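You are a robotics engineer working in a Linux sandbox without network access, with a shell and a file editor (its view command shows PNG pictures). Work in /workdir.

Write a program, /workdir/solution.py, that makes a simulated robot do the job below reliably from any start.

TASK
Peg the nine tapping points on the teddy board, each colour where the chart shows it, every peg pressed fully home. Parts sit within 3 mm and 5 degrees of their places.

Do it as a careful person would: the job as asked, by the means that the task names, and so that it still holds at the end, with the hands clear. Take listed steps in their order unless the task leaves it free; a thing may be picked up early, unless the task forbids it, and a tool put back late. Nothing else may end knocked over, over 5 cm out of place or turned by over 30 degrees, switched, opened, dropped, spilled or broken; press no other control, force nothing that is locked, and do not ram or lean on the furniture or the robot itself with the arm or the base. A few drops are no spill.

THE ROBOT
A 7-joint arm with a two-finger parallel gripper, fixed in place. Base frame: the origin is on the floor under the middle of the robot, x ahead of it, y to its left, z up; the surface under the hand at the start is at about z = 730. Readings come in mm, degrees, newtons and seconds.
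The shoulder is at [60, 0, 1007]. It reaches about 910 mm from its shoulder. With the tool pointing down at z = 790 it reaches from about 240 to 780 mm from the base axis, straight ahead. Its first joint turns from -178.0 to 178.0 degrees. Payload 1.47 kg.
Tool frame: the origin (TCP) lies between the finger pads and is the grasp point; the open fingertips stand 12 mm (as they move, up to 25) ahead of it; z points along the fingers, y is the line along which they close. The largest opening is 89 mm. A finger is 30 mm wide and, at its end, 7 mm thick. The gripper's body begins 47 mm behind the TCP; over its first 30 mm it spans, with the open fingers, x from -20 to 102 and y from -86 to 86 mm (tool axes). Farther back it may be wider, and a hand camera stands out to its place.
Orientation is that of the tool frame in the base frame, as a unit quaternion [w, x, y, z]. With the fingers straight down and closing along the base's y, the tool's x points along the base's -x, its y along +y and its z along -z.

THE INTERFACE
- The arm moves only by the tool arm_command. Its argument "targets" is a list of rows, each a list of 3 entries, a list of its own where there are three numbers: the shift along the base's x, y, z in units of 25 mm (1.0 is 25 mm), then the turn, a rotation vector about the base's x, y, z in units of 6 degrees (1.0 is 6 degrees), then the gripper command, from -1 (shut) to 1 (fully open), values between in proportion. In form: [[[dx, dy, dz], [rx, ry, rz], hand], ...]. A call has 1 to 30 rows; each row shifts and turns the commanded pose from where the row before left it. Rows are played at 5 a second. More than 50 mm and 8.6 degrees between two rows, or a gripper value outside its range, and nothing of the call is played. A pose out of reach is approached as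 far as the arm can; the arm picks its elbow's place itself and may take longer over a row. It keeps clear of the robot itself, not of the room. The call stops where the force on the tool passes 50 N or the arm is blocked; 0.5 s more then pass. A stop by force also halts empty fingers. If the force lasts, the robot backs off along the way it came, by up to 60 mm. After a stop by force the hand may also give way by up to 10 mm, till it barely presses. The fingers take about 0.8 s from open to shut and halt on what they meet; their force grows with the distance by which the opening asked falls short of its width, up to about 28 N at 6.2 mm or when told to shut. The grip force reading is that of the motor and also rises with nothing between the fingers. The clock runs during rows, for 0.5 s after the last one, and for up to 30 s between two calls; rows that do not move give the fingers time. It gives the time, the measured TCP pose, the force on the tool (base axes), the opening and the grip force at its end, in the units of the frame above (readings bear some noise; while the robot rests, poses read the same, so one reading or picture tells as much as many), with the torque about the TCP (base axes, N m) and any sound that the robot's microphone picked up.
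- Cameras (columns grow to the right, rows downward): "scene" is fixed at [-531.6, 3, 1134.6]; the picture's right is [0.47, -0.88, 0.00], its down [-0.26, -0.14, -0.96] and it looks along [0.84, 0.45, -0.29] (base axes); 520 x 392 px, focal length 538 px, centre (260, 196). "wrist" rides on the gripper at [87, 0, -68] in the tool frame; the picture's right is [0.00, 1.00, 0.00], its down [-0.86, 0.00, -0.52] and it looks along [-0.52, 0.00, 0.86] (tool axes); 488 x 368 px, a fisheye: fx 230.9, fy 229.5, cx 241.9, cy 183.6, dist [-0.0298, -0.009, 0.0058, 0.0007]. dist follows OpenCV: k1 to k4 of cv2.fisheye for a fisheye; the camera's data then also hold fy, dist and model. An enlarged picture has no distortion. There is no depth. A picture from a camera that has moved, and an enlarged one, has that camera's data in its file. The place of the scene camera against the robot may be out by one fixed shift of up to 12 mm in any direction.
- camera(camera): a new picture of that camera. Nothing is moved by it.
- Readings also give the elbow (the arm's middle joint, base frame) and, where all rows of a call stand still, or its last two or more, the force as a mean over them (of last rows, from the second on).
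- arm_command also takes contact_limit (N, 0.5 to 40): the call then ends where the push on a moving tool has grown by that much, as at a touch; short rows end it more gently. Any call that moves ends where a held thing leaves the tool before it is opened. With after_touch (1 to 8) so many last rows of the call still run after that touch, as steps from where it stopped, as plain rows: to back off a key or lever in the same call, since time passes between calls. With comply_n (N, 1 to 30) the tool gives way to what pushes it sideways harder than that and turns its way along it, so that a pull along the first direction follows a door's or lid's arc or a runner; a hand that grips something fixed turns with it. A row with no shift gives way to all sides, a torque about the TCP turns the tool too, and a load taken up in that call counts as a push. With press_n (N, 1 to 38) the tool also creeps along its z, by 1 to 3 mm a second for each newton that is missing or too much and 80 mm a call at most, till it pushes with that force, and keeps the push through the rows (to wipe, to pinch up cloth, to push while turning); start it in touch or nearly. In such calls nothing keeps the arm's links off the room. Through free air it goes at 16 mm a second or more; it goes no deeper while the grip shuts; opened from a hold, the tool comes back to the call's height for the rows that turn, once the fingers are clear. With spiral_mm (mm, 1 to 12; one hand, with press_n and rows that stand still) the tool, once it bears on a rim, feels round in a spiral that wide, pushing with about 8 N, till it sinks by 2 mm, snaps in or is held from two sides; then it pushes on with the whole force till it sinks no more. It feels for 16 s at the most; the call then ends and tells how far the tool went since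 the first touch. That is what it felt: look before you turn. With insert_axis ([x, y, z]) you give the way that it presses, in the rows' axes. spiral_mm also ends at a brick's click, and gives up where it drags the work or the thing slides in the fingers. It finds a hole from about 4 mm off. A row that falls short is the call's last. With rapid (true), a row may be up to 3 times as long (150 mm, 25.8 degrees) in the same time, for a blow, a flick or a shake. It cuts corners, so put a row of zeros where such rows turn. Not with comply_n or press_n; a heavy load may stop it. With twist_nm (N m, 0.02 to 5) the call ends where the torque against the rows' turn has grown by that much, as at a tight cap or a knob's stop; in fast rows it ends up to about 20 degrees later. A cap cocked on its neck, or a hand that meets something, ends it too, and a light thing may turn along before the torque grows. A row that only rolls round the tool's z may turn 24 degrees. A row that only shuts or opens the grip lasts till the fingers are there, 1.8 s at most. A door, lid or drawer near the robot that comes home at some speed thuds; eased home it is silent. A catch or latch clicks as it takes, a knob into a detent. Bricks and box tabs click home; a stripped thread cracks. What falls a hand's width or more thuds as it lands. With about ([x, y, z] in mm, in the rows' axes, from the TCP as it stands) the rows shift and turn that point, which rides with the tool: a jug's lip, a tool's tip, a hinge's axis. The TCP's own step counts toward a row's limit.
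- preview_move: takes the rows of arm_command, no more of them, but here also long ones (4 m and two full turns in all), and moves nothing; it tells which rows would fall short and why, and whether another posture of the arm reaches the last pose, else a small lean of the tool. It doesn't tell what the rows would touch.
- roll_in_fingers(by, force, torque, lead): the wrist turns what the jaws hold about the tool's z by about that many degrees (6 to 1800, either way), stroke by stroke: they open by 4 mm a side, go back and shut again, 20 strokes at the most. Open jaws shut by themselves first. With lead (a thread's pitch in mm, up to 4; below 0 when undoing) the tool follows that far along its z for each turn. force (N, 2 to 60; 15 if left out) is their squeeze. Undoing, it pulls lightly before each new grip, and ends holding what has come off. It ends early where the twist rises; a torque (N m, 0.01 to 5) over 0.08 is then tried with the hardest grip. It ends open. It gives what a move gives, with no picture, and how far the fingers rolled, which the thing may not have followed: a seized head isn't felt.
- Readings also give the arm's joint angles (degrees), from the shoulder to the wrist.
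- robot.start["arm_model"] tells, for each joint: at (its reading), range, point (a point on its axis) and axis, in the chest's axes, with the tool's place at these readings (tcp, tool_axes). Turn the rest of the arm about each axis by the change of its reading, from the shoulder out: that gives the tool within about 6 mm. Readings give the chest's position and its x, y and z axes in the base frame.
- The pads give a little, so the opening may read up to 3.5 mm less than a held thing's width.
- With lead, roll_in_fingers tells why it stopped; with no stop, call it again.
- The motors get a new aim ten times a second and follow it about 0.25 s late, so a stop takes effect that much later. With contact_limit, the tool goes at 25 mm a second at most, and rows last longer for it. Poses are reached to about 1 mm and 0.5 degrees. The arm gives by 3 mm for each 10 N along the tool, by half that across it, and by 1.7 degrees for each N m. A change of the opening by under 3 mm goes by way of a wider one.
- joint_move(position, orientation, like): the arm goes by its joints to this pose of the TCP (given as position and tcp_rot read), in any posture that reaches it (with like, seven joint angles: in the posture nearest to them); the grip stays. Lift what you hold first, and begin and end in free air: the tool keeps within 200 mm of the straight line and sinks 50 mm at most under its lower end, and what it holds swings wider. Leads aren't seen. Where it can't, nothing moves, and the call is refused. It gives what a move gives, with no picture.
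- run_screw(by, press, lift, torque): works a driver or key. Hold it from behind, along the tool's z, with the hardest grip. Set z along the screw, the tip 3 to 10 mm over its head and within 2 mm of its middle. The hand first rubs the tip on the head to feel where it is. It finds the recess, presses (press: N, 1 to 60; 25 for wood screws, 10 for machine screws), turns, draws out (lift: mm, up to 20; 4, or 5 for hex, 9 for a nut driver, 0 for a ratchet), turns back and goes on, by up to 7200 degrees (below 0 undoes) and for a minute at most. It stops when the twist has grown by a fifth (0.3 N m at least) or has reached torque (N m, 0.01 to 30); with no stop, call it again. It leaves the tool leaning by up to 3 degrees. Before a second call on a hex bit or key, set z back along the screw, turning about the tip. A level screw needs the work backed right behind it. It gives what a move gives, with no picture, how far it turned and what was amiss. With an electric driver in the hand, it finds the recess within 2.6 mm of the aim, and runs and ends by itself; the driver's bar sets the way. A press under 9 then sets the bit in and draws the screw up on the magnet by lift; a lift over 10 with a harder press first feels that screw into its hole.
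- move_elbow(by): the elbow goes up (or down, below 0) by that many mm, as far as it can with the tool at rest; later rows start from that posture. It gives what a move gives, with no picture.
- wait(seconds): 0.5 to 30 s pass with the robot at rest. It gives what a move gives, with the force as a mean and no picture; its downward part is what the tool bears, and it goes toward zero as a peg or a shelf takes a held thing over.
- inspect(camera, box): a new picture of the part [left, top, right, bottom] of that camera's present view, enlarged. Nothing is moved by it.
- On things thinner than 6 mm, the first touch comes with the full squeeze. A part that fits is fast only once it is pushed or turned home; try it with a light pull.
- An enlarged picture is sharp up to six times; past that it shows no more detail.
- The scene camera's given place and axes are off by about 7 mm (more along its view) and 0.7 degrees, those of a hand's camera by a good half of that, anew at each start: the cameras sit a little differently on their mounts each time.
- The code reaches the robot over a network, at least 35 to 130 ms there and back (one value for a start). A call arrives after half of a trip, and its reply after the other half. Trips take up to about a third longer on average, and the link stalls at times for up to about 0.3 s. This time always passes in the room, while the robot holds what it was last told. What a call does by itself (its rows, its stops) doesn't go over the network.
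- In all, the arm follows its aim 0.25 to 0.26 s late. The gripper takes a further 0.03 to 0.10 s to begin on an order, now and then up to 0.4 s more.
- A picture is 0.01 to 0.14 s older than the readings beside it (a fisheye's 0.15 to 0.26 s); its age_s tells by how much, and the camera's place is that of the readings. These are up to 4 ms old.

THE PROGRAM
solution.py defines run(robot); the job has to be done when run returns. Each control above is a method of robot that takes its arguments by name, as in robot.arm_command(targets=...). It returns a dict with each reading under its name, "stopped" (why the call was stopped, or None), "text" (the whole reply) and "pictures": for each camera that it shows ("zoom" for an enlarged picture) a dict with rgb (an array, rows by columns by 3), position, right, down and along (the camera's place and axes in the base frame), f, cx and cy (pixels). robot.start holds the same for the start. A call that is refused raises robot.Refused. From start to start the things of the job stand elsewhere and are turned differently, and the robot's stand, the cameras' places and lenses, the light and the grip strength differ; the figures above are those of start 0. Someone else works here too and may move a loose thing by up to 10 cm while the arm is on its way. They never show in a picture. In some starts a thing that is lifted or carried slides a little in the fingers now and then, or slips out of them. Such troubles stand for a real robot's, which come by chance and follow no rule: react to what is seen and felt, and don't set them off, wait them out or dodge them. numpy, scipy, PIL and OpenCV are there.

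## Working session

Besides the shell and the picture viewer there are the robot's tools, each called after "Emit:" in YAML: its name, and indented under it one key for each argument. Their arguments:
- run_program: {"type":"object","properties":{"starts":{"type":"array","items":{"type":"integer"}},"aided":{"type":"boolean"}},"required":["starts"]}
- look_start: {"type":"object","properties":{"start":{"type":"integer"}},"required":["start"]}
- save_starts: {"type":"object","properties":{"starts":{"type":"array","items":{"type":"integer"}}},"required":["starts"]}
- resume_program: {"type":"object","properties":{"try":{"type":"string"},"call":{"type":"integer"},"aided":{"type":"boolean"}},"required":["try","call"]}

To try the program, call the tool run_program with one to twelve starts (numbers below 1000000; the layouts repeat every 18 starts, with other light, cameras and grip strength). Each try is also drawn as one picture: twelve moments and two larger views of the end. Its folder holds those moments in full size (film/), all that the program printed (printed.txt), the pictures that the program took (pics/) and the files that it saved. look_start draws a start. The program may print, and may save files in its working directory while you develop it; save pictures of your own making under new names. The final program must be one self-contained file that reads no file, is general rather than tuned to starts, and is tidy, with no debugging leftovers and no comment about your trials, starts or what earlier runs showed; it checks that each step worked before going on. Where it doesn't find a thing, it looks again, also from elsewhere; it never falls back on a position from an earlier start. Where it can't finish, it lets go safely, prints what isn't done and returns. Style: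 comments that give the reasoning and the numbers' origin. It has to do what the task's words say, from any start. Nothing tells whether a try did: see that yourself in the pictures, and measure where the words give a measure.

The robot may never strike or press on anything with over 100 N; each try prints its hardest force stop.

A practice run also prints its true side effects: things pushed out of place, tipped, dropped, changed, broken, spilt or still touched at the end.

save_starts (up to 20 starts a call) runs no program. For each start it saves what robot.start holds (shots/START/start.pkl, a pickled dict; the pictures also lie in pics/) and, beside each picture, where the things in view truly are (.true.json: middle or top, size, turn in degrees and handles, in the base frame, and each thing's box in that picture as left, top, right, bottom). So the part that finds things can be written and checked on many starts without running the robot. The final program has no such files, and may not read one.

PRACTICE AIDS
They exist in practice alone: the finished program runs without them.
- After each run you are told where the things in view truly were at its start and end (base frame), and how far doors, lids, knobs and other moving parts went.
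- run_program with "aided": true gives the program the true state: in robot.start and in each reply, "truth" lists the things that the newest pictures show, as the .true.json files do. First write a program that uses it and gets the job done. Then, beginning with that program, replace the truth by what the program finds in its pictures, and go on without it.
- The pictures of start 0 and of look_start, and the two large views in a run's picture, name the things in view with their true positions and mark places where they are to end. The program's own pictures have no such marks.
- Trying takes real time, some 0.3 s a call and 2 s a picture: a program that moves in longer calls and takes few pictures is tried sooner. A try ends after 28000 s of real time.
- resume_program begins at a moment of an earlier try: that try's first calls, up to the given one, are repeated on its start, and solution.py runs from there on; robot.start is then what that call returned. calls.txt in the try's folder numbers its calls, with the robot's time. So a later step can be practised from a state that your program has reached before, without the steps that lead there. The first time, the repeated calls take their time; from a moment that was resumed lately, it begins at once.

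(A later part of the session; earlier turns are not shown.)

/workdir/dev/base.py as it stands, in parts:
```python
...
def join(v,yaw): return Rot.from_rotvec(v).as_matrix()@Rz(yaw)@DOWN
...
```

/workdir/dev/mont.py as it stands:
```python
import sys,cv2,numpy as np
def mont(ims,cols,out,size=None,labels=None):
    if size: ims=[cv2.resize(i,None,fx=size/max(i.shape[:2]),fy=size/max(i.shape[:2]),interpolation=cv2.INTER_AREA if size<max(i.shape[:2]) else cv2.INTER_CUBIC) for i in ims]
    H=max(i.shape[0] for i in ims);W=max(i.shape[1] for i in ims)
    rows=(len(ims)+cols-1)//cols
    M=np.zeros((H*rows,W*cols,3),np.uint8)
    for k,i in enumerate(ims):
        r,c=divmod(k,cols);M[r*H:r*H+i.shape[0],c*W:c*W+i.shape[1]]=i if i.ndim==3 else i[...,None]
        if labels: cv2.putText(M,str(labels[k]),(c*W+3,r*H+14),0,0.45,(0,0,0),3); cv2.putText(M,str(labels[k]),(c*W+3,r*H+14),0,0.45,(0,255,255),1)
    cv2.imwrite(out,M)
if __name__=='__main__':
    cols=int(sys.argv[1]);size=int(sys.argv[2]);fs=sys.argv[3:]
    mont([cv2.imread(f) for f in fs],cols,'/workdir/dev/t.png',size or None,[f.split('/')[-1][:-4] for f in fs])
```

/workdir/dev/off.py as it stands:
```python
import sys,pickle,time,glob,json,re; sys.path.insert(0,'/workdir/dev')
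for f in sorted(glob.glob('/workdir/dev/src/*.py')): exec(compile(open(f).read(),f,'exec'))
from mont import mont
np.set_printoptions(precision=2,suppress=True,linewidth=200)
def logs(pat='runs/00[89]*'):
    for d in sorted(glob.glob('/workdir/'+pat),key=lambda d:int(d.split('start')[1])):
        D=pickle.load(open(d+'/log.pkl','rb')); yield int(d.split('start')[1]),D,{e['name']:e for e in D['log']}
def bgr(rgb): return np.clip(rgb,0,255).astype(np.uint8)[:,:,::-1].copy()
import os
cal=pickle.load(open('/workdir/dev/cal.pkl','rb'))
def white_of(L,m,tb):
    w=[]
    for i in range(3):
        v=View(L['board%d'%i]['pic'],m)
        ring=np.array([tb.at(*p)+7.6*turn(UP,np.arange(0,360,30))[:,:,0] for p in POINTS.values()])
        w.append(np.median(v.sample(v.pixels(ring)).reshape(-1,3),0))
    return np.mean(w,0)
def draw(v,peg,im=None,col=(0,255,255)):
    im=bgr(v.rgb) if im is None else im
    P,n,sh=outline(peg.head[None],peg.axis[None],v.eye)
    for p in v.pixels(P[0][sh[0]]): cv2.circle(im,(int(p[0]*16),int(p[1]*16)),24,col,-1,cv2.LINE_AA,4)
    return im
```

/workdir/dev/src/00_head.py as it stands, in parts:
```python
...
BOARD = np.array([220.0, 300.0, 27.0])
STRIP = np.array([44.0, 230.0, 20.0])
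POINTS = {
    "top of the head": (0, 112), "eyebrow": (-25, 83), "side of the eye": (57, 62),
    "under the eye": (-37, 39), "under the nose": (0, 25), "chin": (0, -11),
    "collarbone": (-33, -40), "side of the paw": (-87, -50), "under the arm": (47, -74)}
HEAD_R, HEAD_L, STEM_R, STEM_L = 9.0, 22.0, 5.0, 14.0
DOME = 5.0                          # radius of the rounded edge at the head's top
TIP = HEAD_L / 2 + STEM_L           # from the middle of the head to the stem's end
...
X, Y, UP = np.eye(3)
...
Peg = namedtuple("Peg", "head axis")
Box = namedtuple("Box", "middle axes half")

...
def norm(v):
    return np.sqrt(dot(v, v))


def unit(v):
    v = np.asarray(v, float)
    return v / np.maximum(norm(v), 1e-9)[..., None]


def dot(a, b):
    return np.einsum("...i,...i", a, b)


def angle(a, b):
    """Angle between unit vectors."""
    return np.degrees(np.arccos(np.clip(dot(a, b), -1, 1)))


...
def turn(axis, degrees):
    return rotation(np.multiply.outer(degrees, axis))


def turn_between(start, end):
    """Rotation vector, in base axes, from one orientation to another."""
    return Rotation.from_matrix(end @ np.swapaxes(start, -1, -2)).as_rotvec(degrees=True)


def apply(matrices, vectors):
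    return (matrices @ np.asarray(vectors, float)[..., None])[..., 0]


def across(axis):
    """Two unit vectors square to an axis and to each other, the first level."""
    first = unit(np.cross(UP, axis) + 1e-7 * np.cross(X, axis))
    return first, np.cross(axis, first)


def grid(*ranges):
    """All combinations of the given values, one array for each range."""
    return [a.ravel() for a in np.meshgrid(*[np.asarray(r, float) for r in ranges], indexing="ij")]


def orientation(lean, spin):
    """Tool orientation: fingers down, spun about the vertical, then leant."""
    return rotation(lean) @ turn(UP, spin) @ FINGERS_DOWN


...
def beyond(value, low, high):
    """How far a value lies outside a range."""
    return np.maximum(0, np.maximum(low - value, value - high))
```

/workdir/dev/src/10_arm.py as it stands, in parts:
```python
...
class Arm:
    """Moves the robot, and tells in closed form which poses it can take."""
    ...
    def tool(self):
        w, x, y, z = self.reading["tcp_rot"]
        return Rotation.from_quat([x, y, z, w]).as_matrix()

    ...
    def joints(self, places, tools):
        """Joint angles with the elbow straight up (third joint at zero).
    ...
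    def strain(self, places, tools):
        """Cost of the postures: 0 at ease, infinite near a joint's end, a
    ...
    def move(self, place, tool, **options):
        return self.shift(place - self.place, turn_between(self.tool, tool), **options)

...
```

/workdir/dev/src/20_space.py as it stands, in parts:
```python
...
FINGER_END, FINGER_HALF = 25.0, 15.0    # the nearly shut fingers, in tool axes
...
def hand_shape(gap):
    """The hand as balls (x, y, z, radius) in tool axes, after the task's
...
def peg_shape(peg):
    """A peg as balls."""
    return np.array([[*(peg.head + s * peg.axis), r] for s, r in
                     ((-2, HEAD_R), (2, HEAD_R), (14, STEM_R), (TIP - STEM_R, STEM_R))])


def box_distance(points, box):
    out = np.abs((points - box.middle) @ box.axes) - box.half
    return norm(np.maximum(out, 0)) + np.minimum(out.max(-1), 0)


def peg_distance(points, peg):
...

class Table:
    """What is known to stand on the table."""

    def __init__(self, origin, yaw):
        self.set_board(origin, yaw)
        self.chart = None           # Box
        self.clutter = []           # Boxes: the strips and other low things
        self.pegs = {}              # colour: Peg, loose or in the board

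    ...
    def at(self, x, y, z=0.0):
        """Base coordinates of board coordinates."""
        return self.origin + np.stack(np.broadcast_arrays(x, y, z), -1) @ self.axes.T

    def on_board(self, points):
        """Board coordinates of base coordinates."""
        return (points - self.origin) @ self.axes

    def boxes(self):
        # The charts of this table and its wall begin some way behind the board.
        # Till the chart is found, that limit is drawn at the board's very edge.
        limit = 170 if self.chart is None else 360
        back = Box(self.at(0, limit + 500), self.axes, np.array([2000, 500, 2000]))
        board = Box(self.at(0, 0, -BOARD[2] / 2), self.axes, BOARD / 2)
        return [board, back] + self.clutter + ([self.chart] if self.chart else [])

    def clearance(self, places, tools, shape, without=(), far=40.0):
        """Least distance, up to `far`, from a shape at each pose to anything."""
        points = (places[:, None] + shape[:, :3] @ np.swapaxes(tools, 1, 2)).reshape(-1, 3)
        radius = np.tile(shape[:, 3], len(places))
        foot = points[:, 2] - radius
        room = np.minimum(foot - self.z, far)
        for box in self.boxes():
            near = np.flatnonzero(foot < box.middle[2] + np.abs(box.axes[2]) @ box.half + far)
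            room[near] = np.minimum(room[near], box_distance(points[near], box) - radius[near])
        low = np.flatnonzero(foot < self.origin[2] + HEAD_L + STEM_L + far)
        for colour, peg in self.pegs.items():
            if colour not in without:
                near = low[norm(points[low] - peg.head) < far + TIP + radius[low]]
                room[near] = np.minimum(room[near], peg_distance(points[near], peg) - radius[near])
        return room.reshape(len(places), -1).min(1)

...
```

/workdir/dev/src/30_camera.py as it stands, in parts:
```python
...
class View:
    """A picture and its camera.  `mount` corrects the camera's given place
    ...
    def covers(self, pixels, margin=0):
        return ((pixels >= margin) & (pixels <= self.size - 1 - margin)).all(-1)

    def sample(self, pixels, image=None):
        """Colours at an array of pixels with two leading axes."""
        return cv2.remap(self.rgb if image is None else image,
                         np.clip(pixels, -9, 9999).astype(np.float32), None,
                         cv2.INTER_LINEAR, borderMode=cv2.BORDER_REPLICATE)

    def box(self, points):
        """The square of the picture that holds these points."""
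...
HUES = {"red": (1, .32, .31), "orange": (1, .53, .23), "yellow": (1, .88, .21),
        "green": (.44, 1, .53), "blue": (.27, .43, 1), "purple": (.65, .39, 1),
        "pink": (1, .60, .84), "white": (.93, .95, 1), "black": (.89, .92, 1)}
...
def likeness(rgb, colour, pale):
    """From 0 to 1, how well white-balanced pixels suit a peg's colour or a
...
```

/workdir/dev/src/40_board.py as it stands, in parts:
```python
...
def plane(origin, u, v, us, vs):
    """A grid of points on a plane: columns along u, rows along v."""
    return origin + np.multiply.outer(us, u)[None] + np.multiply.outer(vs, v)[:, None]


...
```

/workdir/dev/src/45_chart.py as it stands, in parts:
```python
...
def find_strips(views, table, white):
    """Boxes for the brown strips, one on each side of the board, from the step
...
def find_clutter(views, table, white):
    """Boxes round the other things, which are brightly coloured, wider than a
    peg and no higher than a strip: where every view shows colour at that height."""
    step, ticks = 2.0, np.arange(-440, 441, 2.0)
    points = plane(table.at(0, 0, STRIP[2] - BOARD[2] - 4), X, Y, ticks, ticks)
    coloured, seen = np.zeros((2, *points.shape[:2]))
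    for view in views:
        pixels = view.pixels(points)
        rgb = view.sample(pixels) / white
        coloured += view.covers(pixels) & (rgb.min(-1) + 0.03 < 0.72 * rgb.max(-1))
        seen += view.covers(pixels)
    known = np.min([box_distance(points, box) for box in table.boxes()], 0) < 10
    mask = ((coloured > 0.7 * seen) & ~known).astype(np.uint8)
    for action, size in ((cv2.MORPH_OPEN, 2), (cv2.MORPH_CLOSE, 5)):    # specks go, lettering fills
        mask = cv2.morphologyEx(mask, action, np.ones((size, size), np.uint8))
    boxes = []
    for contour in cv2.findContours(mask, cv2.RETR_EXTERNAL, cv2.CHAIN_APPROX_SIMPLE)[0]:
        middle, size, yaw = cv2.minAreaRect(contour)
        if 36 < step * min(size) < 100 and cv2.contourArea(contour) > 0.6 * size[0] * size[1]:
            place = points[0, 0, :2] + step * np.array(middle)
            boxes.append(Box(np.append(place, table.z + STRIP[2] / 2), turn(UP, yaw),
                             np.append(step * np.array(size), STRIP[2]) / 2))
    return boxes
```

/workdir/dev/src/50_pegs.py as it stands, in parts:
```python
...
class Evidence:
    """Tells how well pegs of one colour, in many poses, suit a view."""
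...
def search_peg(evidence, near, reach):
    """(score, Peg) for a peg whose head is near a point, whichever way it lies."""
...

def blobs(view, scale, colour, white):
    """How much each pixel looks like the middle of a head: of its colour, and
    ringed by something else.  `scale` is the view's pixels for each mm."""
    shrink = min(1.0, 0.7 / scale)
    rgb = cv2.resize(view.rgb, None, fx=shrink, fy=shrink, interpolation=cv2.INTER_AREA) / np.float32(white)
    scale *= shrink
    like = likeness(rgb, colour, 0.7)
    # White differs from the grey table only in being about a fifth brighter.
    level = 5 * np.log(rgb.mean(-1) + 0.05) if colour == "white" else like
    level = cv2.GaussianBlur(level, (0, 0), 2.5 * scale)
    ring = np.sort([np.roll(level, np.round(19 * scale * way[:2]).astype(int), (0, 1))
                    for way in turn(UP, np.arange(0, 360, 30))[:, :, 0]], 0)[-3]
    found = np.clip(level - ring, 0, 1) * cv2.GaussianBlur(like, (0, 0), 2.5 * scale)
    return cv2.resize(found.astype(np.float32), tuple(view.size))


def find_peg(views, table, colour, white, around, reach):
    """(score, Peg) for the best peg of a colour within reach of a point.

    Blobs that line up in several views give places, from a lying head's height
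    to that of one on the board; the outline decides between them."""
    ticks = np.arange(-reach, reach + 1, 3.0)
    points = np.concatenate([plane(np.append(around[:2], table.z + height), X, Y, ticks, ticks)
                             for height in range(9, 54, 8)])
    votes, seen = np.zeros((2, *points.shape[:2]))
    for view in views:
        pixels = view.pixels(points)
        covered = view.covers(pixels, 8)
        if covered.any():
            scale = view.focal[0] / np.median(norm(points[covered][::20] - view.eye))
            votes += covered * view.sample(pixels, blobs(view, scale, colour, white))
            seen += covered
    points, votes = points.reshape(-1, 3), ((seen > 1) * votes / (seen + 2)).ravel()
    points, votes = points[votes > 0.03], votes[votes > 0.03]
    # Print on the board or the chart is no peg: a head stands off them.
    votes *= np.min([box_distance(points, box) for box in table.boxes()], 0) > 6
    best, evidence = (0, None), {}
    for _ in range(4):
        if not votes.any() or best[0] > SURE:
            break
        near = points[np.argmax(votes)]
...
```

View /workdir/dev/t.png

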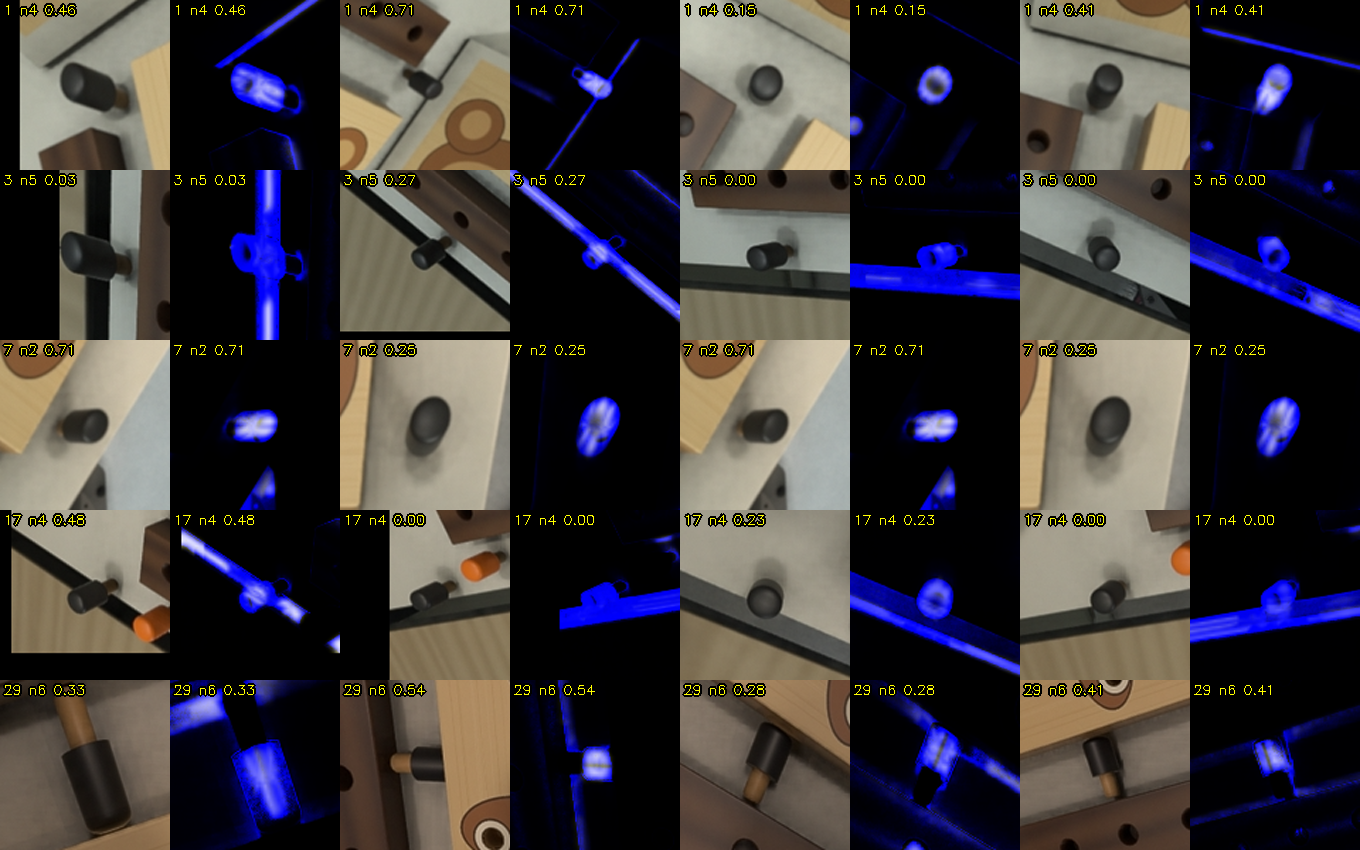

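```bash
cd /workdir; python3 - <<'E'
p='dev/src/50_pegs.py'; s=open(p).read()
s=s[:s.index('def blobs(')]+'''def blobs(view, scale, colour, white):
    """Two maps of a view with `scale` pixels for each mm: how well a patch suits
    a colour, and how much it looks like a head, which is ringed by something else."""
    shrink = min(1.0, 0.7 / scale)
    rgb = cv2.resize(view.rgb, None, fx=shrink, fy=shrink, interpolation=cv2.INTER_AREA) / np.float32(white)
    scale *= shrink
    like = cv2.GaussianBlur(likeness(rgb, colour, 0.7), (0, 0), 2.5 * scale)
    level = like
    if colour == "white":           # it is a fifth brighter than the grey table, and no more
        level = cv2.GaussianBlur(5 * np.log(rgb.mean(-1) + 0.05), (0, 0), 2.5 * scale)
    ring = np.sort([np.roll(level, np.round(19 * scale * way[:2]).astype(int), (0, 1))
                    for way in turn(UP, np.arange(0, 360, 30))[:, :, 0]], 0)[-3]
    return cv2.resize(np.dstack([like, np.clip(level - ring, 0, 1) * like]).astype(np.float32), tuple(view.size))


def possible_pegs(views, table, colour, white, around, reach):
    """Pegs of a colour that the views may show within reach of a point, best first.

    Blobs that line up in several views give places, from a lying head's height
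    to that of one standing on the board; the outline decides between them."""
    ticks = np.arange(-reach, reach + 1, 3.0)
    points = np.concatenate([plane(np.append(around[:2], table.z + height), X, Y, ticks, ticks)
                             for height in (9, 17, 25, 31, 37, 45, 52)])
    sums, seen = np.zeros((*points.shape[:2], 2)), np.zeros(points.shape[:2])
    for view in views:
        pixels = view.pixels(points)
        covered = view.covers(pixels, 8)
        if covered.any():
            scale = view.focal[0] / np.median(norm(points[covered][::20] - view.eye))
            sums += covered[..., None] * view.sample(pixels, blobs(view, scale, colour, white))
            seen += covered
    keep = (seen > 1) & (sums[..., 0] > 0.25 * seen) & (sums[..., 1] > 0.03 * seen)
    # Print on the board or the chart is no peg: a head stands off them.
    keep[keep] = table.distance(points[keep]) > 6
    points, votes = points[keep], sums[keep, 1] / (seen[keep] + 2)
    if not len(points):
        return []
    evidence = [Evidence(view, colour, white) for view in views]
    rankings = [votes]
    if colour == "black":           # against a dark gap it makes no blob, but has its outline
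        points, votes = (a[np.argsort(-votes)[:6000]] for a in (points, votes))
        standing = np.tile(-UP, (len(points), 1))
        rankings = [votes, np.sum([e(points, standing, 2.0) for e in evidence], 0)
                    / (2 + np.sum([v.covers(v.pixels(points)) for v in views], 0))]
    found, fresh = [], np.ones(len(points), bool)
    for ranking in rankings * 3:
        i = np.argmax(ranking * fresh)
        if not fresh[i] or ranking[i] < 0.55 * ranking.max():
            continue
        fresh &= norm((points - points[i]) * [1, 1, 0.3]) > 16
        showing = sorted((e for e in evidence if e.view.covers(e.view.pixels(points[i]), 8)),
                         key=lambda e: norm(points[i] - e.view.eye) / e.view.focal[0])[:4]
        # Of a white peg, the lit top makes the blob.
        score, peg = search_peg(showing, points[i] - (6 * UP if colour == "white" else 0), 9)
        if score > 0.05 and table.distance(peg.head) > 2:
            found.append((score + votes[i] / 3, peg))
    if DBG is not None: DBG[:]=found
    return [peg for _, peg in sorted(found, key=lambda f: -f[0])]


DBG=None
'''
open(p,'w').write(s)
p='dev/src/20_space.py'; s=open(p).read()
s=s.replace('''    def clearance(self,''','''    def distance(self, points):
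        """From points to the nearest thing other than a peg."""
        return np.min([box_distance(points, box) for box in self.boxes()], 0)

    def clearance(self,''')
open(p,'w').write(s)
p='dev/src/45_chart.py'; s=open(p).read()
s=s.replace('''    known = np.min([box_distance(points, box) for box in table.boxes()], 0) < 10
    mask = ((coloured > 0.7 * seen) & ~known).astype(np.uint8)''','''    mask = ((coloured > 0.7 * seen) & (table.distance(points) > 10)).astype(np.uint8)''')
open(p,'w').write(s)
E
cat > dev/t7.py <<'E'
exec(open('/workdir/dev/off.py').read())
t0=time.time(); R={c:[] for c in HUES}
for s,D,L in logs():
    m,o,y=cal[s]; tb=Table(o,y); W=white_of(L,m,tb)
    views=[View(e['pic'],m) for n,e in L.items() if re.fullmatch(r'(board\d|survey\d\d)',n)]
    T=L['survey31']['truth']; a,b=pickle.load(open('dev/maps.pkl','rb'))[s]; tb.chart=Box(*a); tb.clutter=[Box(*c) for c in b]
    for c in HUES:
        DBG=[]; ps=possible_pegs(views,tb,c,W,tb.at(20,0),380)
        t=T[c+' peg']; err=[round(float(norm(p.head+7*p.axis-t['centre'])),1) for p in ps]
        if not err or err[0]>4 or c=='black': print(s,c,err,sorted([round(float(d[0]),2) for d in DBG])[::-1],flush=True)
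print(time.time()-t0)
E
cat > dev/t8.py <<'E'
exec(open('/workdir/dev/off.py').read())
R={}
conf={'white':['pink','black','yellow',None],'black':['purple','blue','white',None],'orange':['red','yellow',None],'red':['orange','pink'],'pink':['red','white','purple',None],'purple':['blue','pink','black'],'blue':['purple','black'],'yellow':['orange',None],'green':['black']}
for s,D,L in logs():
    m,o,y=cal[s]; tb=Table(o,y); W=white_of(L,m,tb)
    for c,others in conf.items():
        for oc in others:
            k=oc or 'green'
            es=[L[k+' peg%d'%j] for j in (0,1)]; t=es[1]['truth'][k+' peg']
            ev=[Evidence(View(e['pic'],m),c,W) for e in es]
            sc,peg=search_peg(ev,np.array(t['centre'])+[0 if oc else 26,0,7],9)
            R.setdefault((c,oc),[]).append(sc)
for k,v in R.items(): print(k,np.sort(v)[-3:],end='; ')
E
export OMP_NUM_THREADS=1 OPENBLAS_NUM_THREADS=1; (python3 dev/t7.py 0 > /tmp/a0 2>&1 & python3 dev/t8.py 1 > /tmp/a1 2>&1; wait); cut -c1-2000 /tmp/a0 /tmp/a1
```

```text
0 black [1.7, 254.6, 306.1] [0.47, 0.39, 0.29]
1 black [1.3] [0.46]
3 black [0.9, 168.9, 301.1, 159.8] [0.37, 0.3, 0.29, 0.26]
4 green [11.6] [0.35]
4 black [0.5, 434.8] [0.42, 0.21]
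5 black [1.0, 175.9] [0.51, 0.15]
7 black [0.8, 192.3, 191.1] [0.38, 0.25, 0.24]
8 black [1.1, 40.0, 40.9] [0.51, 0.16, 0.16]
10 black [1.6, 1.6] [0.5, 0.45]
11 white [17.2, 32.0] [0.41, 0.35]
11 black [1.8, 184.0, 127.8] [0.31, 0.28, 0.22]
13 black [0.5, 0.5, 426.9] [0.54, 0.48, 0.41]
14 black [0.8] [0.54]
15 black [0.3, 367.0] [0.52, 0.23]
16 black [0.7, 52.2, 230.2] [0.5, 0.33, 0.25]
17 black [1.7, 332.9, 124.1] [0.37, 0.25, 0.25]
29 black [333.8, 3.3, 131.2, 121.6] [0.37, 0.28, 0.25, 0.19]
205.55828499794006
('white', 'pink') [0.04 0.05 0.08]; ('white', 'black') [0.08 0.09 0.12]; ('white', 'yellow') [0.03 0.03 0.04]; ('white', None) [0.03 0.03 0.06]; ('black', 'purple') [0.02 0.02 0.02]; ('black', 'blue') [-0.01  0.05  0.06]; ('black', 'white') [0.   0.03 0.09]; ('black', None) [-0.01 -0.01 -0.  ]; ('orange', 'red') [-0.    0.    0.02]; ('orange', 'yellow') [0.02 0.04 0.07]; ('orange', None) [0.01 0.02 0.05]; ('red', 'orange') [0.04 0.05 0.05]; ('red', 'pink') [0.06 0.06 0.19]; ('pink', 'red') [-0.03 -0.02 -0.01]; ('pink', 'white') [-0.    0.02  0.05]; ('pink', 'purple') [0.01 0.01 0.01]; ('pink', None) [-0.02 -0.02 -0.01]; ('purple', 'blue') [-0.05 -0.05 -0.03]; ('purple', 'pink') [0.02 0.02 0.11]; ('purple', 'black') [0.07 0.08 0.11]; ('blue', 'purple') [-0.02  0.04  0.07]; ('blue', 'black') [0.01 0.04 0.07]; ('yellow', 'orange') [-0.08 -0.03  0.03]; ('yellow', None) [-0.03 -0.01 -0.01]; ('green', 'black') [0.01 0.05 0.09]; 
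```

```bash
cd /workdir; sed -i 's/table.distance(peg.head) > 2:/table.distance(peg.head) > 5.5:/' dev/src/50_pegs.py
cat > dev/src/60_plan.py <<'E'
# ---------------------------------------------------------------------- grips
OPEN_GAP = 26.0                     # 4 mm beside the head; wider would hit its neighbours
OPEN_HAND = hand_shape(OPEN_GAP)
FINGER_ROOM = 2.5                   # left between the fingertips and the board
BACK_OFF = 45.0                     # from a grip to the pose before it


def pad_reach(heads, axes):
    """How far the pads reach from the middle of a held head toward its stem."""
    return FINGER_HALF * np.abs(axes[..., 0]) + FINGER_END * axes[..., 2] - dot(heads, axes)


def all_grips():
    """The ways to hold a head between the pads, as Pegs in tool axes, and their
    costs.  A grip is good if the head's straight part lies well inside the pads."""
    slant, x, z = grid(np.arange(-127.5, 128, 7.5), np.arange(-12, 13, 3), np.arange(16, 29, 1.5))
    heads, axes = np.stack([x, 0 * x, z], 1), turn(Y, slant)[:, :, 2]
    line = heads[:, None] + np.arange(DOME - HEAD_L / 2 + 0.25, HEAD_L / 2, 0.5)[:, None] * axes[:, None]
    inside = np.minimum(FINGER_HALF - np.abs(line[..., 0]), FINGER_END - line[..., 2])
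    length = 0.5 * np.clip(inside / 3, 0, 1).sum(1)
    cost = (beyond(length, 10, 99) / 2) ** 2 + (x / 14) ** 2 + (slant / 60) ** 2
    return Peg(heads[length > 5], axes[length > 5]), slant[length > 5], cost[length > 5]


GRIPS, SLANTS, GRIP_COSTS = all_grips()


def way_out(tools):
    """The most upward direction in which the open fingers can leave a peg."""
    return unit(UP - tools[..., 2:, 1] * tools[..., 1])


class Site:
    """A place for a peg, and for each grip and each roll about the peg's axis
    the hand's pose there and its cost.  Room is checked only when asked for."""

    def __init__(self, arm, table, colour, peg, seat=False):
        self.table, self.colour, self.peg, self.seat = table, colour, peg, seat
        first, second = across(peg.axis)
        rolls = turn(peg.axis, np.arange(0, 360, 15)) @ np.stack([-second, first, peg.axis], 1)
        self.tools = rolls[None] @ turn(Y, -SLANTS)[:, None]
        self.places = peg.head - apply(self.tools, GRIPS.head[:, None])
        self.costs = np.zeros(self.places.shape[:2])
        if seat:
            # Pads that reach past the head leave it proud, to be pressed home
            # afterwards.  The stem stands by itself from about half its length on.
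            proud = np.maximum(0, pad_reach(*GRIPS) + FINGER_ROOM - HEAD_L / 2)[:, None]
            self.places += proud[..., None] * UP
            self.costs += np.where(proud > 5.5, np.inf, 2 * (proud > 0) + (proud / 3) ** 2)
        lean = angle(self.tools[..., 2], -UP)
        tips = self.places[..., 2] + FINGER_END * self.tools[..., 2, 2] - 13 * np.abs(self.tools[..., 2, 0])
        self.costs[(lean > 62) | (tips < table.z + 1)] = np.inf
        some = np.isfinite(self.costs)
        self.costs[some] += (lean[some] / 40) ** 2 + np.maximum(
            *(arm.strain(self.places[some] + rise * UP, self.tools[some]) for rise in (0, BACK_OFF)))
        self.checked = np.zeros(len(SLANTS), bool)
        if any(norm(other.head - peg.head) < 2 * HEAD_R for c, other in table.pegs.items() if c != colour):
            self.costs[:] = np.inf

    def check(self, grips):
        """Adds the cost of little room, at the peg and on the way to it."""
        chosen = np.zeros(self.costs.shape, bool)
        chosen[grips[~self.checked[grips]]] = True
        self.checked[grips] = True
        # The first test is for touching; the others, begun a little higher so
        # that the surface under the peg doesn't count, are for a margin.
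        worst = np.full(self.costs.shape, np.inf)
        for rise in (0, 2.5, 12, 26, BACK_OFF):
            chosen &= np.isfinite(self.costs)
            if not chosen.any():
                return
            tools = self.tools[chosen]
            room = self.table.clearance(self.places[chosen] + rise * way_out(tools), tools,
                                        OPEN_HAND, [self.colour], far=8)
            self.costs[chosen] += np.where(room < 1.2, np.inf, 0)
            if rise:
                worst[chosen] = np.minimum(worst[chosen], room)
        self.costs += (beyond(np.minimum(worst, 8), 6, 99) / 1.6) ** 2

    def pose(self, grip, like):
        """The best pose for a grip; of equal ones, the nearest to an orientation."""
        roll = np.argmin(self.costs[grip] + norm(turn_between(like, self.tools[grip])) / 200)
        return self.places[grip, roll], self.tools[grip, roll]


def best_grip(source, goal, under=np.inf):
    """(cost, index) of the best grip that works at two sites, if it costs less than `under`."""
    while True:
        costs = GRIP_COSTS + source.costs.min(1) + goal.costs.min(1)
        order = np.argsort(costs)[:(costs < under).sum()]
        if not len(order):
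            return np.inf, None
        unchecked = order[~(source.checked & goal.checked)[order]]
        if order[0] not in unchecked:
            return costs[order[0]], order[0]
        source.check(unchecked[:16])
        goal.check(unchecked[:16][np.isfinite(source.costs[unchecked[:16]].min(1))])


def resting_places(arm, table, colour):
    """Sites where a peg can lie on the board, away from its edges and other pegs."""
    for x, y in ((0, -95), (55, -5), (-45, -95), (45, -100), (20, 70)):
        for heading in range(0, 360, 45):
            peg = Peg(table.at(x, y, HEAD_R), turn(UP, table.yaw + heading)[:, 0])
            others = [other for c, other in table.pegs.items() if c != colour]
            if all(peg_distance(peg_shape(peg)[:, :3], other).min() > 22 for other in others):
                yield Site(arm, table, colour, peg)


def plan(arm, table, colour, seat, detour):
    """(cost, grip, source, goal) for a peg's next move.  The goal is its seat;
    or, where a grip that can take it up can't put it in, a place to lay it
    down and grip it anew, which costs `detour` more."""
    source, seat = Site(arm, table, colour, table.pegs[colour]), Site(arm, table, colour, seat, seat=True)
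    best = (*best_grip(source, seat), source, seat)
    if best[0] > detour + 12:       # no move from a lying peg costs less than 12
        for rest in resting_places(arm, table, colour):
            second, _ = best_grip(rest, seat, best[0] - detour)
            if np.isfinite(second):
                first, grip = best_grip(source, rest, best[0] - detour - second)
                if grip is not None:
                    best = (first + second + detour, grip, source, rest)
    return best


E
cat > dev/t10.py <<'E'
exec(open('/workdir/dev/off.py').read())
names=dict(zip(HUES,["side of the paw","top of the head","eyebrow","side of the eye","under the eye","under the nose","chin","collarbone","under the arm"]))
class Rb: pass
print(len(SLANTS))
for s,D,L in logs():
    m,o,y=cal[s]; tb=Table(o,y); W=white_of(L,m,tb); rb=Rb(); rb.start=D['start']; arm=Arm(rb)
    a,b=pickle.load(open('dev/maps.pkl','rb'))[s]; tb.chart=Box(*a); tb.clutter=[Box(*c) for c in b]
    for c in HUES:
        es=[L[c+' peg%d'%j] for j in (0,1)]; t=es[1]['truth'][c+' peg']
        tb.pegs[c]=Peg(np.array(t['centre'])+[0,0,7],-UP) if t['tilt']<10 else search_peg([Evidence(View(e['pic'],m),c,W) for e in es],np.array(t['centre']),9)[1]
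    out=[]; t0=time.time()
    for c in sorted(HUES,key=lambda c:angle(tb.pegs[c].axis,-UP)>10):
        seat=Peg(tb.at(*POINTS[names[c]],11),-UP); T=angle(tb.pegs[c].axis,-UP); t1=time.time()
        cost,g,src,goal=plan(arm,tb,c,seat,6)
        if g is None: out.append('%s NONE T%d'%(c,T))
        elif cost>4 or T>10:
            p,R=src.pose(g,arm.tool); p2,R2=goal.pose(g,R)
            out.append('%s T%d c%.1f(%.1f %.1f %.1f) b%d %s lean%d>%d %s %.1fs'%(c,T,cost,GRIP_COSTS[g],src.costs[g].min(),goal.costs[g].min(),SLANTS[g],GRIPS.head[g,[0,2]],angle(R[:,2],-UP),angle(R2[:,2],-UP),'proud%.1f'%max(0,pad_reach(*GRIPS)[g]-8.5) if goal.seat else 'REST%s'%tb.on_board(goal.peg.head)[:2],time.time()-t1))
            if not goal.seat:
                tb.pegs[c]=goal.peg; cost,g,src,goal=plan(arm,tb,c,seat,99); out.append('  then c%.1f b%d proud%.1f'%(cost,SLANTS[g],pad_reach(*GRIPS)[g]-8.5))
        tb.pegs[c]=seat
    print(s,'%.0fs'%(time.time()-t0),' | '.join(out),flush=True)
E
python3 dev/t10.py
```

```text
1896
0 3s 
1 2s black T0 c4.1(0.8 2.1 1.1) b-37 [-9.  20.5] lean37>37 proud0.0 0.2s
3 6s yellow T90 c21.1(1.9 0.1 0.0) b-82 [ 3. 22.] lean8>7 REST[55. -5.] 3.5s |   then c13.0 b30 proud4.8
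4 2s 
5 2s 
7 2s 
8 2s 
10 3s 
11 11s yellow T90 c20.8(1.5 0.4 0.3) b67 [-6. 22.] lean22>22 REST[55. -5.] 3.1s |   then c12.6 b30 proud4.8 | purple NONE T89 | black T89 c23.9(2.4 2.8 0.0) b-90 [ 6. 22.] lean0>0 REST[55. -5.] 3.5s |   then c12.6 b30 proud4.8
13 3s orange T37 c3.2(1.5 1.6 0.1) b-7 [12.  20.5] lean29>7 proud0.0 0.6s
14 2s green T88 c13.0(4.7 3.2 5.1) b30 [-9.  23.5] lean58>29 proud4.8 0.1s
15 2s 
16 6s white T109 c22.3(3.1 0.3 0.1) b-97 [ 9.  23.5] lean11>7 REST[55. -5.] 3.2s |   then c12.9 b30 proud4.8
17 5s pink NONE T90
29 8s purple T89 c32.9(9.7 3.7 0.3) b112 [12. 22.] lean27>22 REST[55. -5.] 3.2s |   then c13.1 b30 proud3.3 | black T89 c23.7(2.3 2.8 0.0) b-82 [ 9. 22.] lean7>7 REST[55. -5.] 3.3s |   then c12.6 b30 proud4.8
```

```bash
cd /workdir; cat > dev/t11.py <<'E'
exec(open('/workdir/dev/off.py').read())
class Rb: pass
ims=[]
for s,D,L in logs():
    if s not in (11,17): continue
    c={11:'purple',17:'pink'}[s]
    m,o,y=cal[s]; tb=Table(o,y); W=white_of(L,m,tb); rb=Rb(); rb.start=D['start']; arm=Arm(rb)
    a,b=pickle.load(open('dev/maps.pkl','rb'))[s]; tb.chart=Box(*a); tb.clutter=[Box(*c) for c in b]
    es=[L[c+' peg%d'%j] for j in (0,1)]; t=es[1]['truth'][c+' peg']
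    peg=search_peg([Evidence(View(e['pic'],m),c,W) for e in es],np.array(t['centre']),9)[1]; tb.pegs[c]=peg
    print(s,peg,tb.z,tb.on_board(peg.head),peg.axis@tb.axes,unit((peg.head-arm.shoulder)*[1,1,0])@tb.axes)
    S=Site(arm,tb,c,peg); tot=S.costs+GRIP_COSTS[:,None]; print(np.isfinite(tot).sum())
    for i in np.argsort(tot.ravel())[[0,3,10,30]]:
        g,r=np.unravel_index(i,tot.shape); p,R=S.places[g,r],S.tools[g,r]; P=p+OPEN_HAND[:,:3]@R.T
        print(' b',SLANTS[g],GRIPS.head[g],'lean %.0f'%angle(R[:,2],-UP),'cost %.1f'%tot[g,r],arm.joints(p[None],R[None])[0].round(),'table %.1f'%(P[:,2]-OPEN_HAND[:,3]-tb.z).min(),np.array([(box_distance(P,b)-OPEN_HAND[:,3]).min() for b in tb.boxes()]).round())
    ims+=[bgr(L[n]['pic']['rgb']) for n in ('survey20','survey21',c+' peg0')]
mont(ims,3,'dev/t.png',400)
E
python3 dev/t11.py
```

```text
11 Peg(head=array([581.71, 615.76, 739.05]), axis=array([-1.  ,  0.02, -0.01])) 730.2596965395192 [231.57  57.1  -18.21] [-1.    0.02 -0.01] [0.65 0.76 0.  ]
887
 b -97.5 [ 0.   0.  23.5] lean 31 cost 3.5 [48. 67.  0. 57. 27. 30. 30.] table -4.2 [ 79. 281. 286.  23.  70.  54.  48. 142.]
 b -97.5 [ 3.  0. 22.] lean 31 cost 3.5 [48. 67.  0. 58. 27. 29. 30.] table -5.8 [ 76. 280. 283.  20.  72.  56.  49. 141.]
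 b -97.5 [-3.  -0.  20.5] lean 31 cost 3.6 [47. 68.  0. 55. 26. 31. 31.] table -6.4 [ 79. 279. 288.  26.  66.  50.  44. 140.]
 b -97.5 [-6.  -0.  20.5] lean 31 cost 3.8 [47. 69.  0. 54. 26. 31. 31.] table -6.0 [ 81. 280. 291.  29.  64.  47.  42. 140.]
17 Peg(head=array([647.17, 471.13, 739.17]), axis=array([-0.68,  0.73,  0.  ])) 729.8634844063333 [297.96  11.21 -17.69] [-0.68  0.73  0.  ] [0.78 0.63 0.  ]
1368
 b -75.0 [ 0.  0. 22.] lean 21 cost 2.0 [34. 65.  0. 56. 23. 50. 66.] table -2.0 [142. 325. 386.  58.  69.  -7.   3. 217.]
 b -75.0 [ 3.   0.  20.5] lean 21 cost 2.1 [34. 64.  0. 56. 23. 49. 66.] table -2.7 [140. 323. 384.  56.  67.  -7.   4. 215.]
 b 82.5 [ 0.  0. 19.] lean 17 cost 2.1 [  36.   63.    0.   60.   13.   44. -106.] table -3.3 [126. 291. 365.  52.  68.  -7.   4. 207.]
 b -67.5 [ 3.  0. 19.] lean 37 cost 2.2 [34. 58.  0. 73. 52. 35. 34.] table -9.0 [135. 324. 353.  43.  69.  -5.  -2. 217.]
```

View /workdir/dev/t.png

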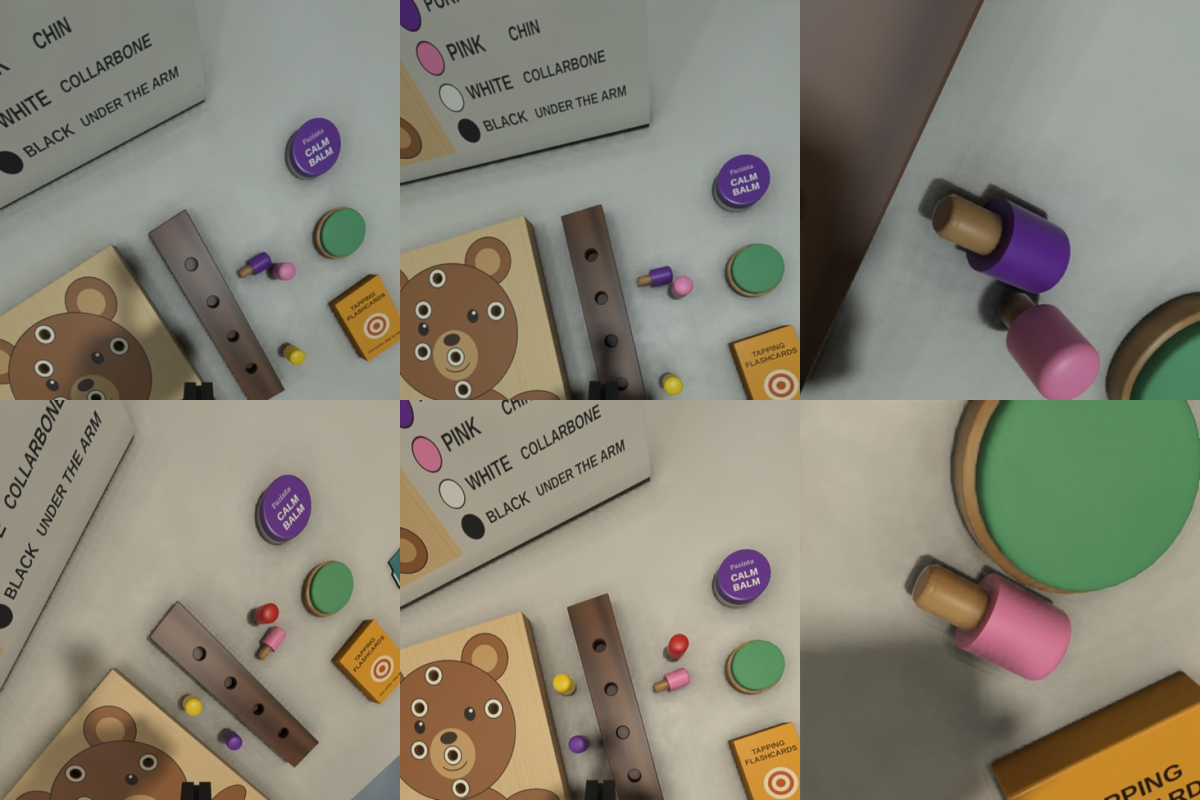

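```bash
cd /workdir; python3 - <<'E'
p='dev/src/00_head.py'; s=open(p).read()
s=s.replace('Box = namedtuple("Box", "middle axes half")','Box = namedtuple("Box", "middle axes half corner", defaults=[0.0])    # corner: radius in plan')
open(p,'w').write(s)
p='dev/src/20_space.py'; s=open(p).read()
old=s[s.index('def box_distance'):s.index('class Table')]
new='''def corner_distance(a, b):
    """Distance from a corner, given those from its two sides; below 0 inside."""
    return np.hypot(np.maximum(a, 0), np.maximum(b, 0)) + np.minimum(np.maximum(a, b), 0)


def box_distance(points, box):
    x, y, z = np.moveaxis(np.abs((points - box.middle) @ box.axes) - box.half, -1, 0)
    return corner_distance(corner_distance(x + box.corner, y + box.corner) - box.corner, z)


def peg_distance(points, peg):
    offset = points - peg.head
    lengthwise = offset @ peg.axis
    radial = np.sqrt(np.maximum(dot(offset, offset) - lengthwise ** 2, 0))
    return np.minimum(corner_distance(np.abs(lengthwise) - HEAD_L / 2, radial - HEAD_R),
                      corner_distance(np.abs(lengthwise - TIP + STEM_L / 2) - STEM_L / 2, radial - STEM_R))


'''
s=s.replace(old,new); open(p,'w').write(s)
p='dev/src/45_chart.py'; s=open(p).read()
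old=s[s.index("        if 36 < step * min(size)"):s.index("    return boxes")]
new='''        size, area = step * np.array(size), step ** 2 * cv2.contourArea(contour)
        if 36 < size.min() < 100 and area > 0.6 * size.prod():
            # What the corners lack tells their radius.  Rims are duller: 3 mm more.
            corner = min(np.sqrt(max(size.prod() - area, 0) / (4 - np.pi)), size.min() / 2)
            place = np.append(points[0, 0, :2] + step * np.array(middle), table.z + STRIP[2] / 2)
            boxes.append(Box(place, turn(UP, yaw), np.append(size / 2 + 3, STRIP[2] / 2), corner + 3))
'''
s=s.replace(old,new); open(p,'w').write(s)

p='dev/src/60_plan.py'; s=open(p).read()
old=s[:s.index('def best_grip')]
new='''# ---------------------------------------------------------------------- grips
PLAY = 8.0                          # the fingers open by so much more than the peg's width
FINGER_ROOM = 2.5                   # left between the fingertips and the board
BACK_OFF = 45.0                     # from a grip to the pose before it

# The peg in tool axes, the tool in the peg's axes, and the width between the pads.
Grips = namedtuple("Grips", "head axis tool width cost")


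def pad_reach(heads, axes):
    """How far the pads reach from the middle of a held head toward its stem."""
    return FINGER_HALF * np.abs(axes[..., 0]) + FINGER_END * axes[..., 2] - dot(heads, axes)


def side_grips():
    """Grips across the head: good if its straight part lies well inside the pads."""
    slant, x, z = grid(np.arange(-142.5, 143, 7.5), np.arange(-12, 13, 3), np.arange(14.5, 29, 1.5))
    heads, axes = np.stack([x, 0 * x, z], 1), turn(Y, slant)[:, :, 2]
    line = heads[:, None] + np.arange(DOME - HEAD_L / 2 + 0.25, HEAD_L / 2, 0.5)[:, None] * axes[:, None]
    inside = np.minimum(FINGER_HALF - np.abs(line[..., 0]), FINGER_END - line[..., 2])
    length = 0.5 * np.clip(inside / 3, 0, 1).sum(1)
    cost = (beyond(length, 10, 99) / 2) ** 2 + (x / 14) ** 2 + (slant / 60) ** 2
    return [a[length > 6] for a in (heads, axes, turn(Y, -slant), 0 * x + 2 * HEAD_R, cost)]


def end_grips():
    """Grips from end to end, for a lying peg with no room at its sides."""
    way, x, z = grid((-1, 1), np.arange(-10, 11, 2.5), np.arange(15, 22, 1.5))
    heads = np.stack([x, -way * STEM_L / 2, z], 1)
    cost = 7 + (beyond(np.minimum(FINGER_HALF - np.abs(x), FINGER_END - z), 7, 99) / 1.2) ** 2
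    return [heads, np.outer(way, Y), turn(X, 90 * way), 0 * x + HEAD_L + STEM_L, cost]


GRIPS = Grips(*map(np.concatenate, zip(side_grips(), end_grips())))


def way_out(tools):
    """The most upward direction in which the open fingers can leave a peg."""
    return unit(UP - tools[..., 2:, 1] * tools[..., 1])


class Site:
    """A place for a peg, and for each grip and each roll about the peg's axis
    the hand's pose there and its cost.  Room is checked only when asked for."""

    def __init__(self, arm, table, colour, peg, seat=False):
        self.table, self.colour, self.peg, self.seat = table, colour, peg, seat
        level, other = across(peg.axis)
        rolls = np.arange(0, 360, 15) if angle(peg.axis, -UP) < 60 else np.add.outer(
            range(0, 360, 90), (-37, -26, -16, -8, 0, 8, 16, 26, 37)).ravel()
        self.tools = (turn(peg.axis, rolls) @ np.stack([-other, level, peg.axis], 1))[None] @ GRIPS.tool[:, None]
        self.places = peg.head - apply(self.tools, GRIPS.head[:, None])
        self.costs = np.zeros(self.places.shape[:2])
        if seat:
            # Pads that reach past the head leave it proud, to be pressed home
            # afterwards.  The stem stands by itself from about half its length on.
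            proud = np.maximum(0, pad_reach(GRIPS.head, GRIPS.axis) + FINGER_ROOM - HEAD_L / 2)[:, None]
            self.places += proud[..., None] * UP
            self.costs += np.where(proud > 5.5, np.inf, 2 * (proud > 0) + (proud / 3) ** 2)
        up = self.tools[..., 2, :]
        lean = np.degrees(np.arccos(np.clip(-up[..., 2], -1, 1)))
        lowest = (self.places[..., 2] + FINGER_END * up[..., 2] - 13.5 * np.abs(up[..., 0])
                  - ((GRIPS.width[:, None] + PLAY) / 2 + 7) * np.abs(up[..., 1]))
        under = table.origin[2] if (np.abs(table.on_board(peg.head)[:2]) < BOARD[:2] / 2 - 15).all() else table.z
        self.costs[(lean > 62) | (lowest < under + 1.2)] = np.inf
        some = np.isfinite(self.costs)
        self.costs[some] += (lean[some] / 40) ** 2 + np.maximum(
            *(arm.strain(self.places[some] + rise * UP, self.tools[some]) for rise in (0, BACK_OFF)))
        self.checked = np.zeros(len(GRIPS.cost), bool)
        if seat and any(peg_distance(peg.head, p) < HEAD_R for c, p in table.pegs.items() if c != colour):
            self.costs[:] = np.inf

    def check(self, grips):
        """Adds the cost of little room, at the peg and on the way to it."""
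        grips = grips[~self.checked[grips]]
        self.checked[grips] = True
        for width in np.unique(GRIPS.width[grips]):
            same = grips[GRIPS.width[grips] == width]
            which, rolls = np.nonzero(np.isfinite(self.costs[same]))
            if not len(rolls):
                continue
            places, tools = self.places[same[which], rolls], self.tools[same[which], rolls]
            # The first test is for touching; the others, begun a little higher so
            # that the surface under the peg doesn't count, are for a margin.
            room = np.array([self.table.clearance(places + rise * way_out(tools), tools,
                                                  hand_shape(width + PLAY), [self.colour], far=7)
                             for rise in (0, 3, 12, 26, BACK_OFF)])
            self.costs[same[which], rolls] += np.where(
                room.min(0) < 1.2, np.inf, (beyond(room[1:].min(0), 6, 99) / 1.6) ** 2)

    def pose(self, grip, like):
        """The best pose for a grip; of equal ones, the nearest to an orientation."""
        roll = np.argmin(self.costs[grip] + norm(turn_between(like, self.tools[grip])) / 200)
        return self.places[grip, roll], self.tools[grip, roll]


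'''
s=s.replace(old,new).replace('GRIP_COSTS','GRIPS.cost'); open(p,'w').write(s)
s=open('dev/t10.py').read().replace('len(SLANTS)','len(GRIPS.cost)').replace('GRIP_COSTS','GRIPS.cost').replace('pad_reach(*GRIPS)','pad_reach(*GRIPS[:2])').replace("print(len(G","SLANTS=np.where(GRIPS.width>20,999,np.degrees(np.arctan2(GRIPS.axis[:,0],GRIPS.axis[:,2])))\nprint(len(G").replace("    m,o,y=cal[s]","    if s not in (3,11,13,14,16,17,29): continue\n    m,o,y=cal[s]")
open('dev/t10.py','w').write(s)
E
cat > dev/t9b.py <<'E'
exec(open('/workdir/dev/off.py').read())
M=pickle.load(open('dev/maps.pkl','rb'))
for s,D,L in logs():
    m,o,yw=cal[s]; tb=Table(o,yw); W=white_of(L,m,tb); tb.chart=Box(*M[s][0])
    views=[View(e['pic'],m) for n,e in L.items() if re.fullmatch(r'(board\d|survey\d\d)',n)]
    tb.clutter=find_strips(views,tb,W); cl=find_clutter(views,tb,W); tb.clutter+=cl
    if s in (7,17,1): print(s,[(*tb.on_board(b.middle)[:2].astype(int).tolist(),*(2*b.half[:2]).astype(int).tolist(),int(b.corner)) for b in cl])
    M[s]=(M[s][0],[tuple(c) for c in tb.clutter])
pickle.dump(M,open('dev/maps.pkl','wb'))
E
python3 dev/t9b.py; python3 dev/t10.py
```

```text
1 [(316, 42, 50, 48, 23), (309, -63, 92, 67, 22), (322, 126, 51, 52, 25)]
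7 [(323, 127, 52, 52, 25), (317, 41, 48, 54, 24), (312, -62, 93, 68, 21)]
17 [(327, 126, 51, 51, 24), (322, 41, 48, 48, 23), (314, -62, 67, 93, 22)]
2400
3 2s yellow NONE T90
11 3s yellow NONE T90 | purple NONE T89 | black NONE T89
13 3s orange T37 c2.8(1.5 1.2 0.0) b-7 [12.  20.5] lean29>7 proud0.0 1.0s
14 2s green NONE T88
16 2s white NONE T109
17 2s pink NONE T90
29 3s purple NONE T89 | black NONE T89
```

```bash
cd /workdir; sed -i 's/np.where(proud > 5.5, np.inf, 2 \* (proud > 0) + (proud \/ 3) \*\* 2)/np.where(proud > 7, np.inf, 2 * (proud > 0) + (proud \/ 3.5) ** 2)/' dev/src/60_plan.py; python3 dev/t10.py
```

```text
2400
3 3s yellow T90 c18.7(1.9 0.0 0.0) b-82 [ 0. 22.] lean8>7 REST[55. -5.] 0.6s |   then c10.8 b29 proud6.1
11 4s yellow T90 c18.5(1.5 0.4 0.3) b67 [-6. 22.] lean22>22 REST[55. -5.] 0.7s |   then c10.3 b29 proud6.1 | purple T89 c28.1(7.0 2.5 1.2) b-127 [-6. 25.] lean38>37 REST[  45. -100.] 0.7s |   then c11.4 b29 proud6.1 | black T89 c21.6(2.4 2.8 0.0) b-89 [ 6. 22.] lean0>0 REST[55. -5.] 0.9s |   then c10.3 b29 proud6.1
13 3s orange T37 c2.8(1.5 1.2 0.0) b-7 [12.  20.5] lean29>7 proud0.0 0.9s
14 2s green T88 c10.7(1.9 3.2 5.6) b29 [-9. 22.] lean58>29 proud6.1 0.1s
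16 3s white T109 c19.9(3.1 0.1 0.1) b-97 [ 9.  23.5] lean11>7 REST[55. -5.] 0.6s |   then c10.6 b29 proud6.1
17 2s pink T90 c28.6(8.6 3.4 0.0) b999 [-5.  19.5] lean15>0 REST[55. -5.] 0.6s |   then c10.6 b29 proud6.1
29 3s purple T89 c25.6(4.6 3.0 0.6) b119 [ 6.  23.5] lean31>30 REST[  45. -100.] 0.6s |   then c11.4 b29 proud6.1 | black T89 c21.4(2.3 2.8 0.0) b-82 [ 9. 22.] lean7>7 REST[55. -5.] 0.8s |   then c10.3 b29 proud6.1
```

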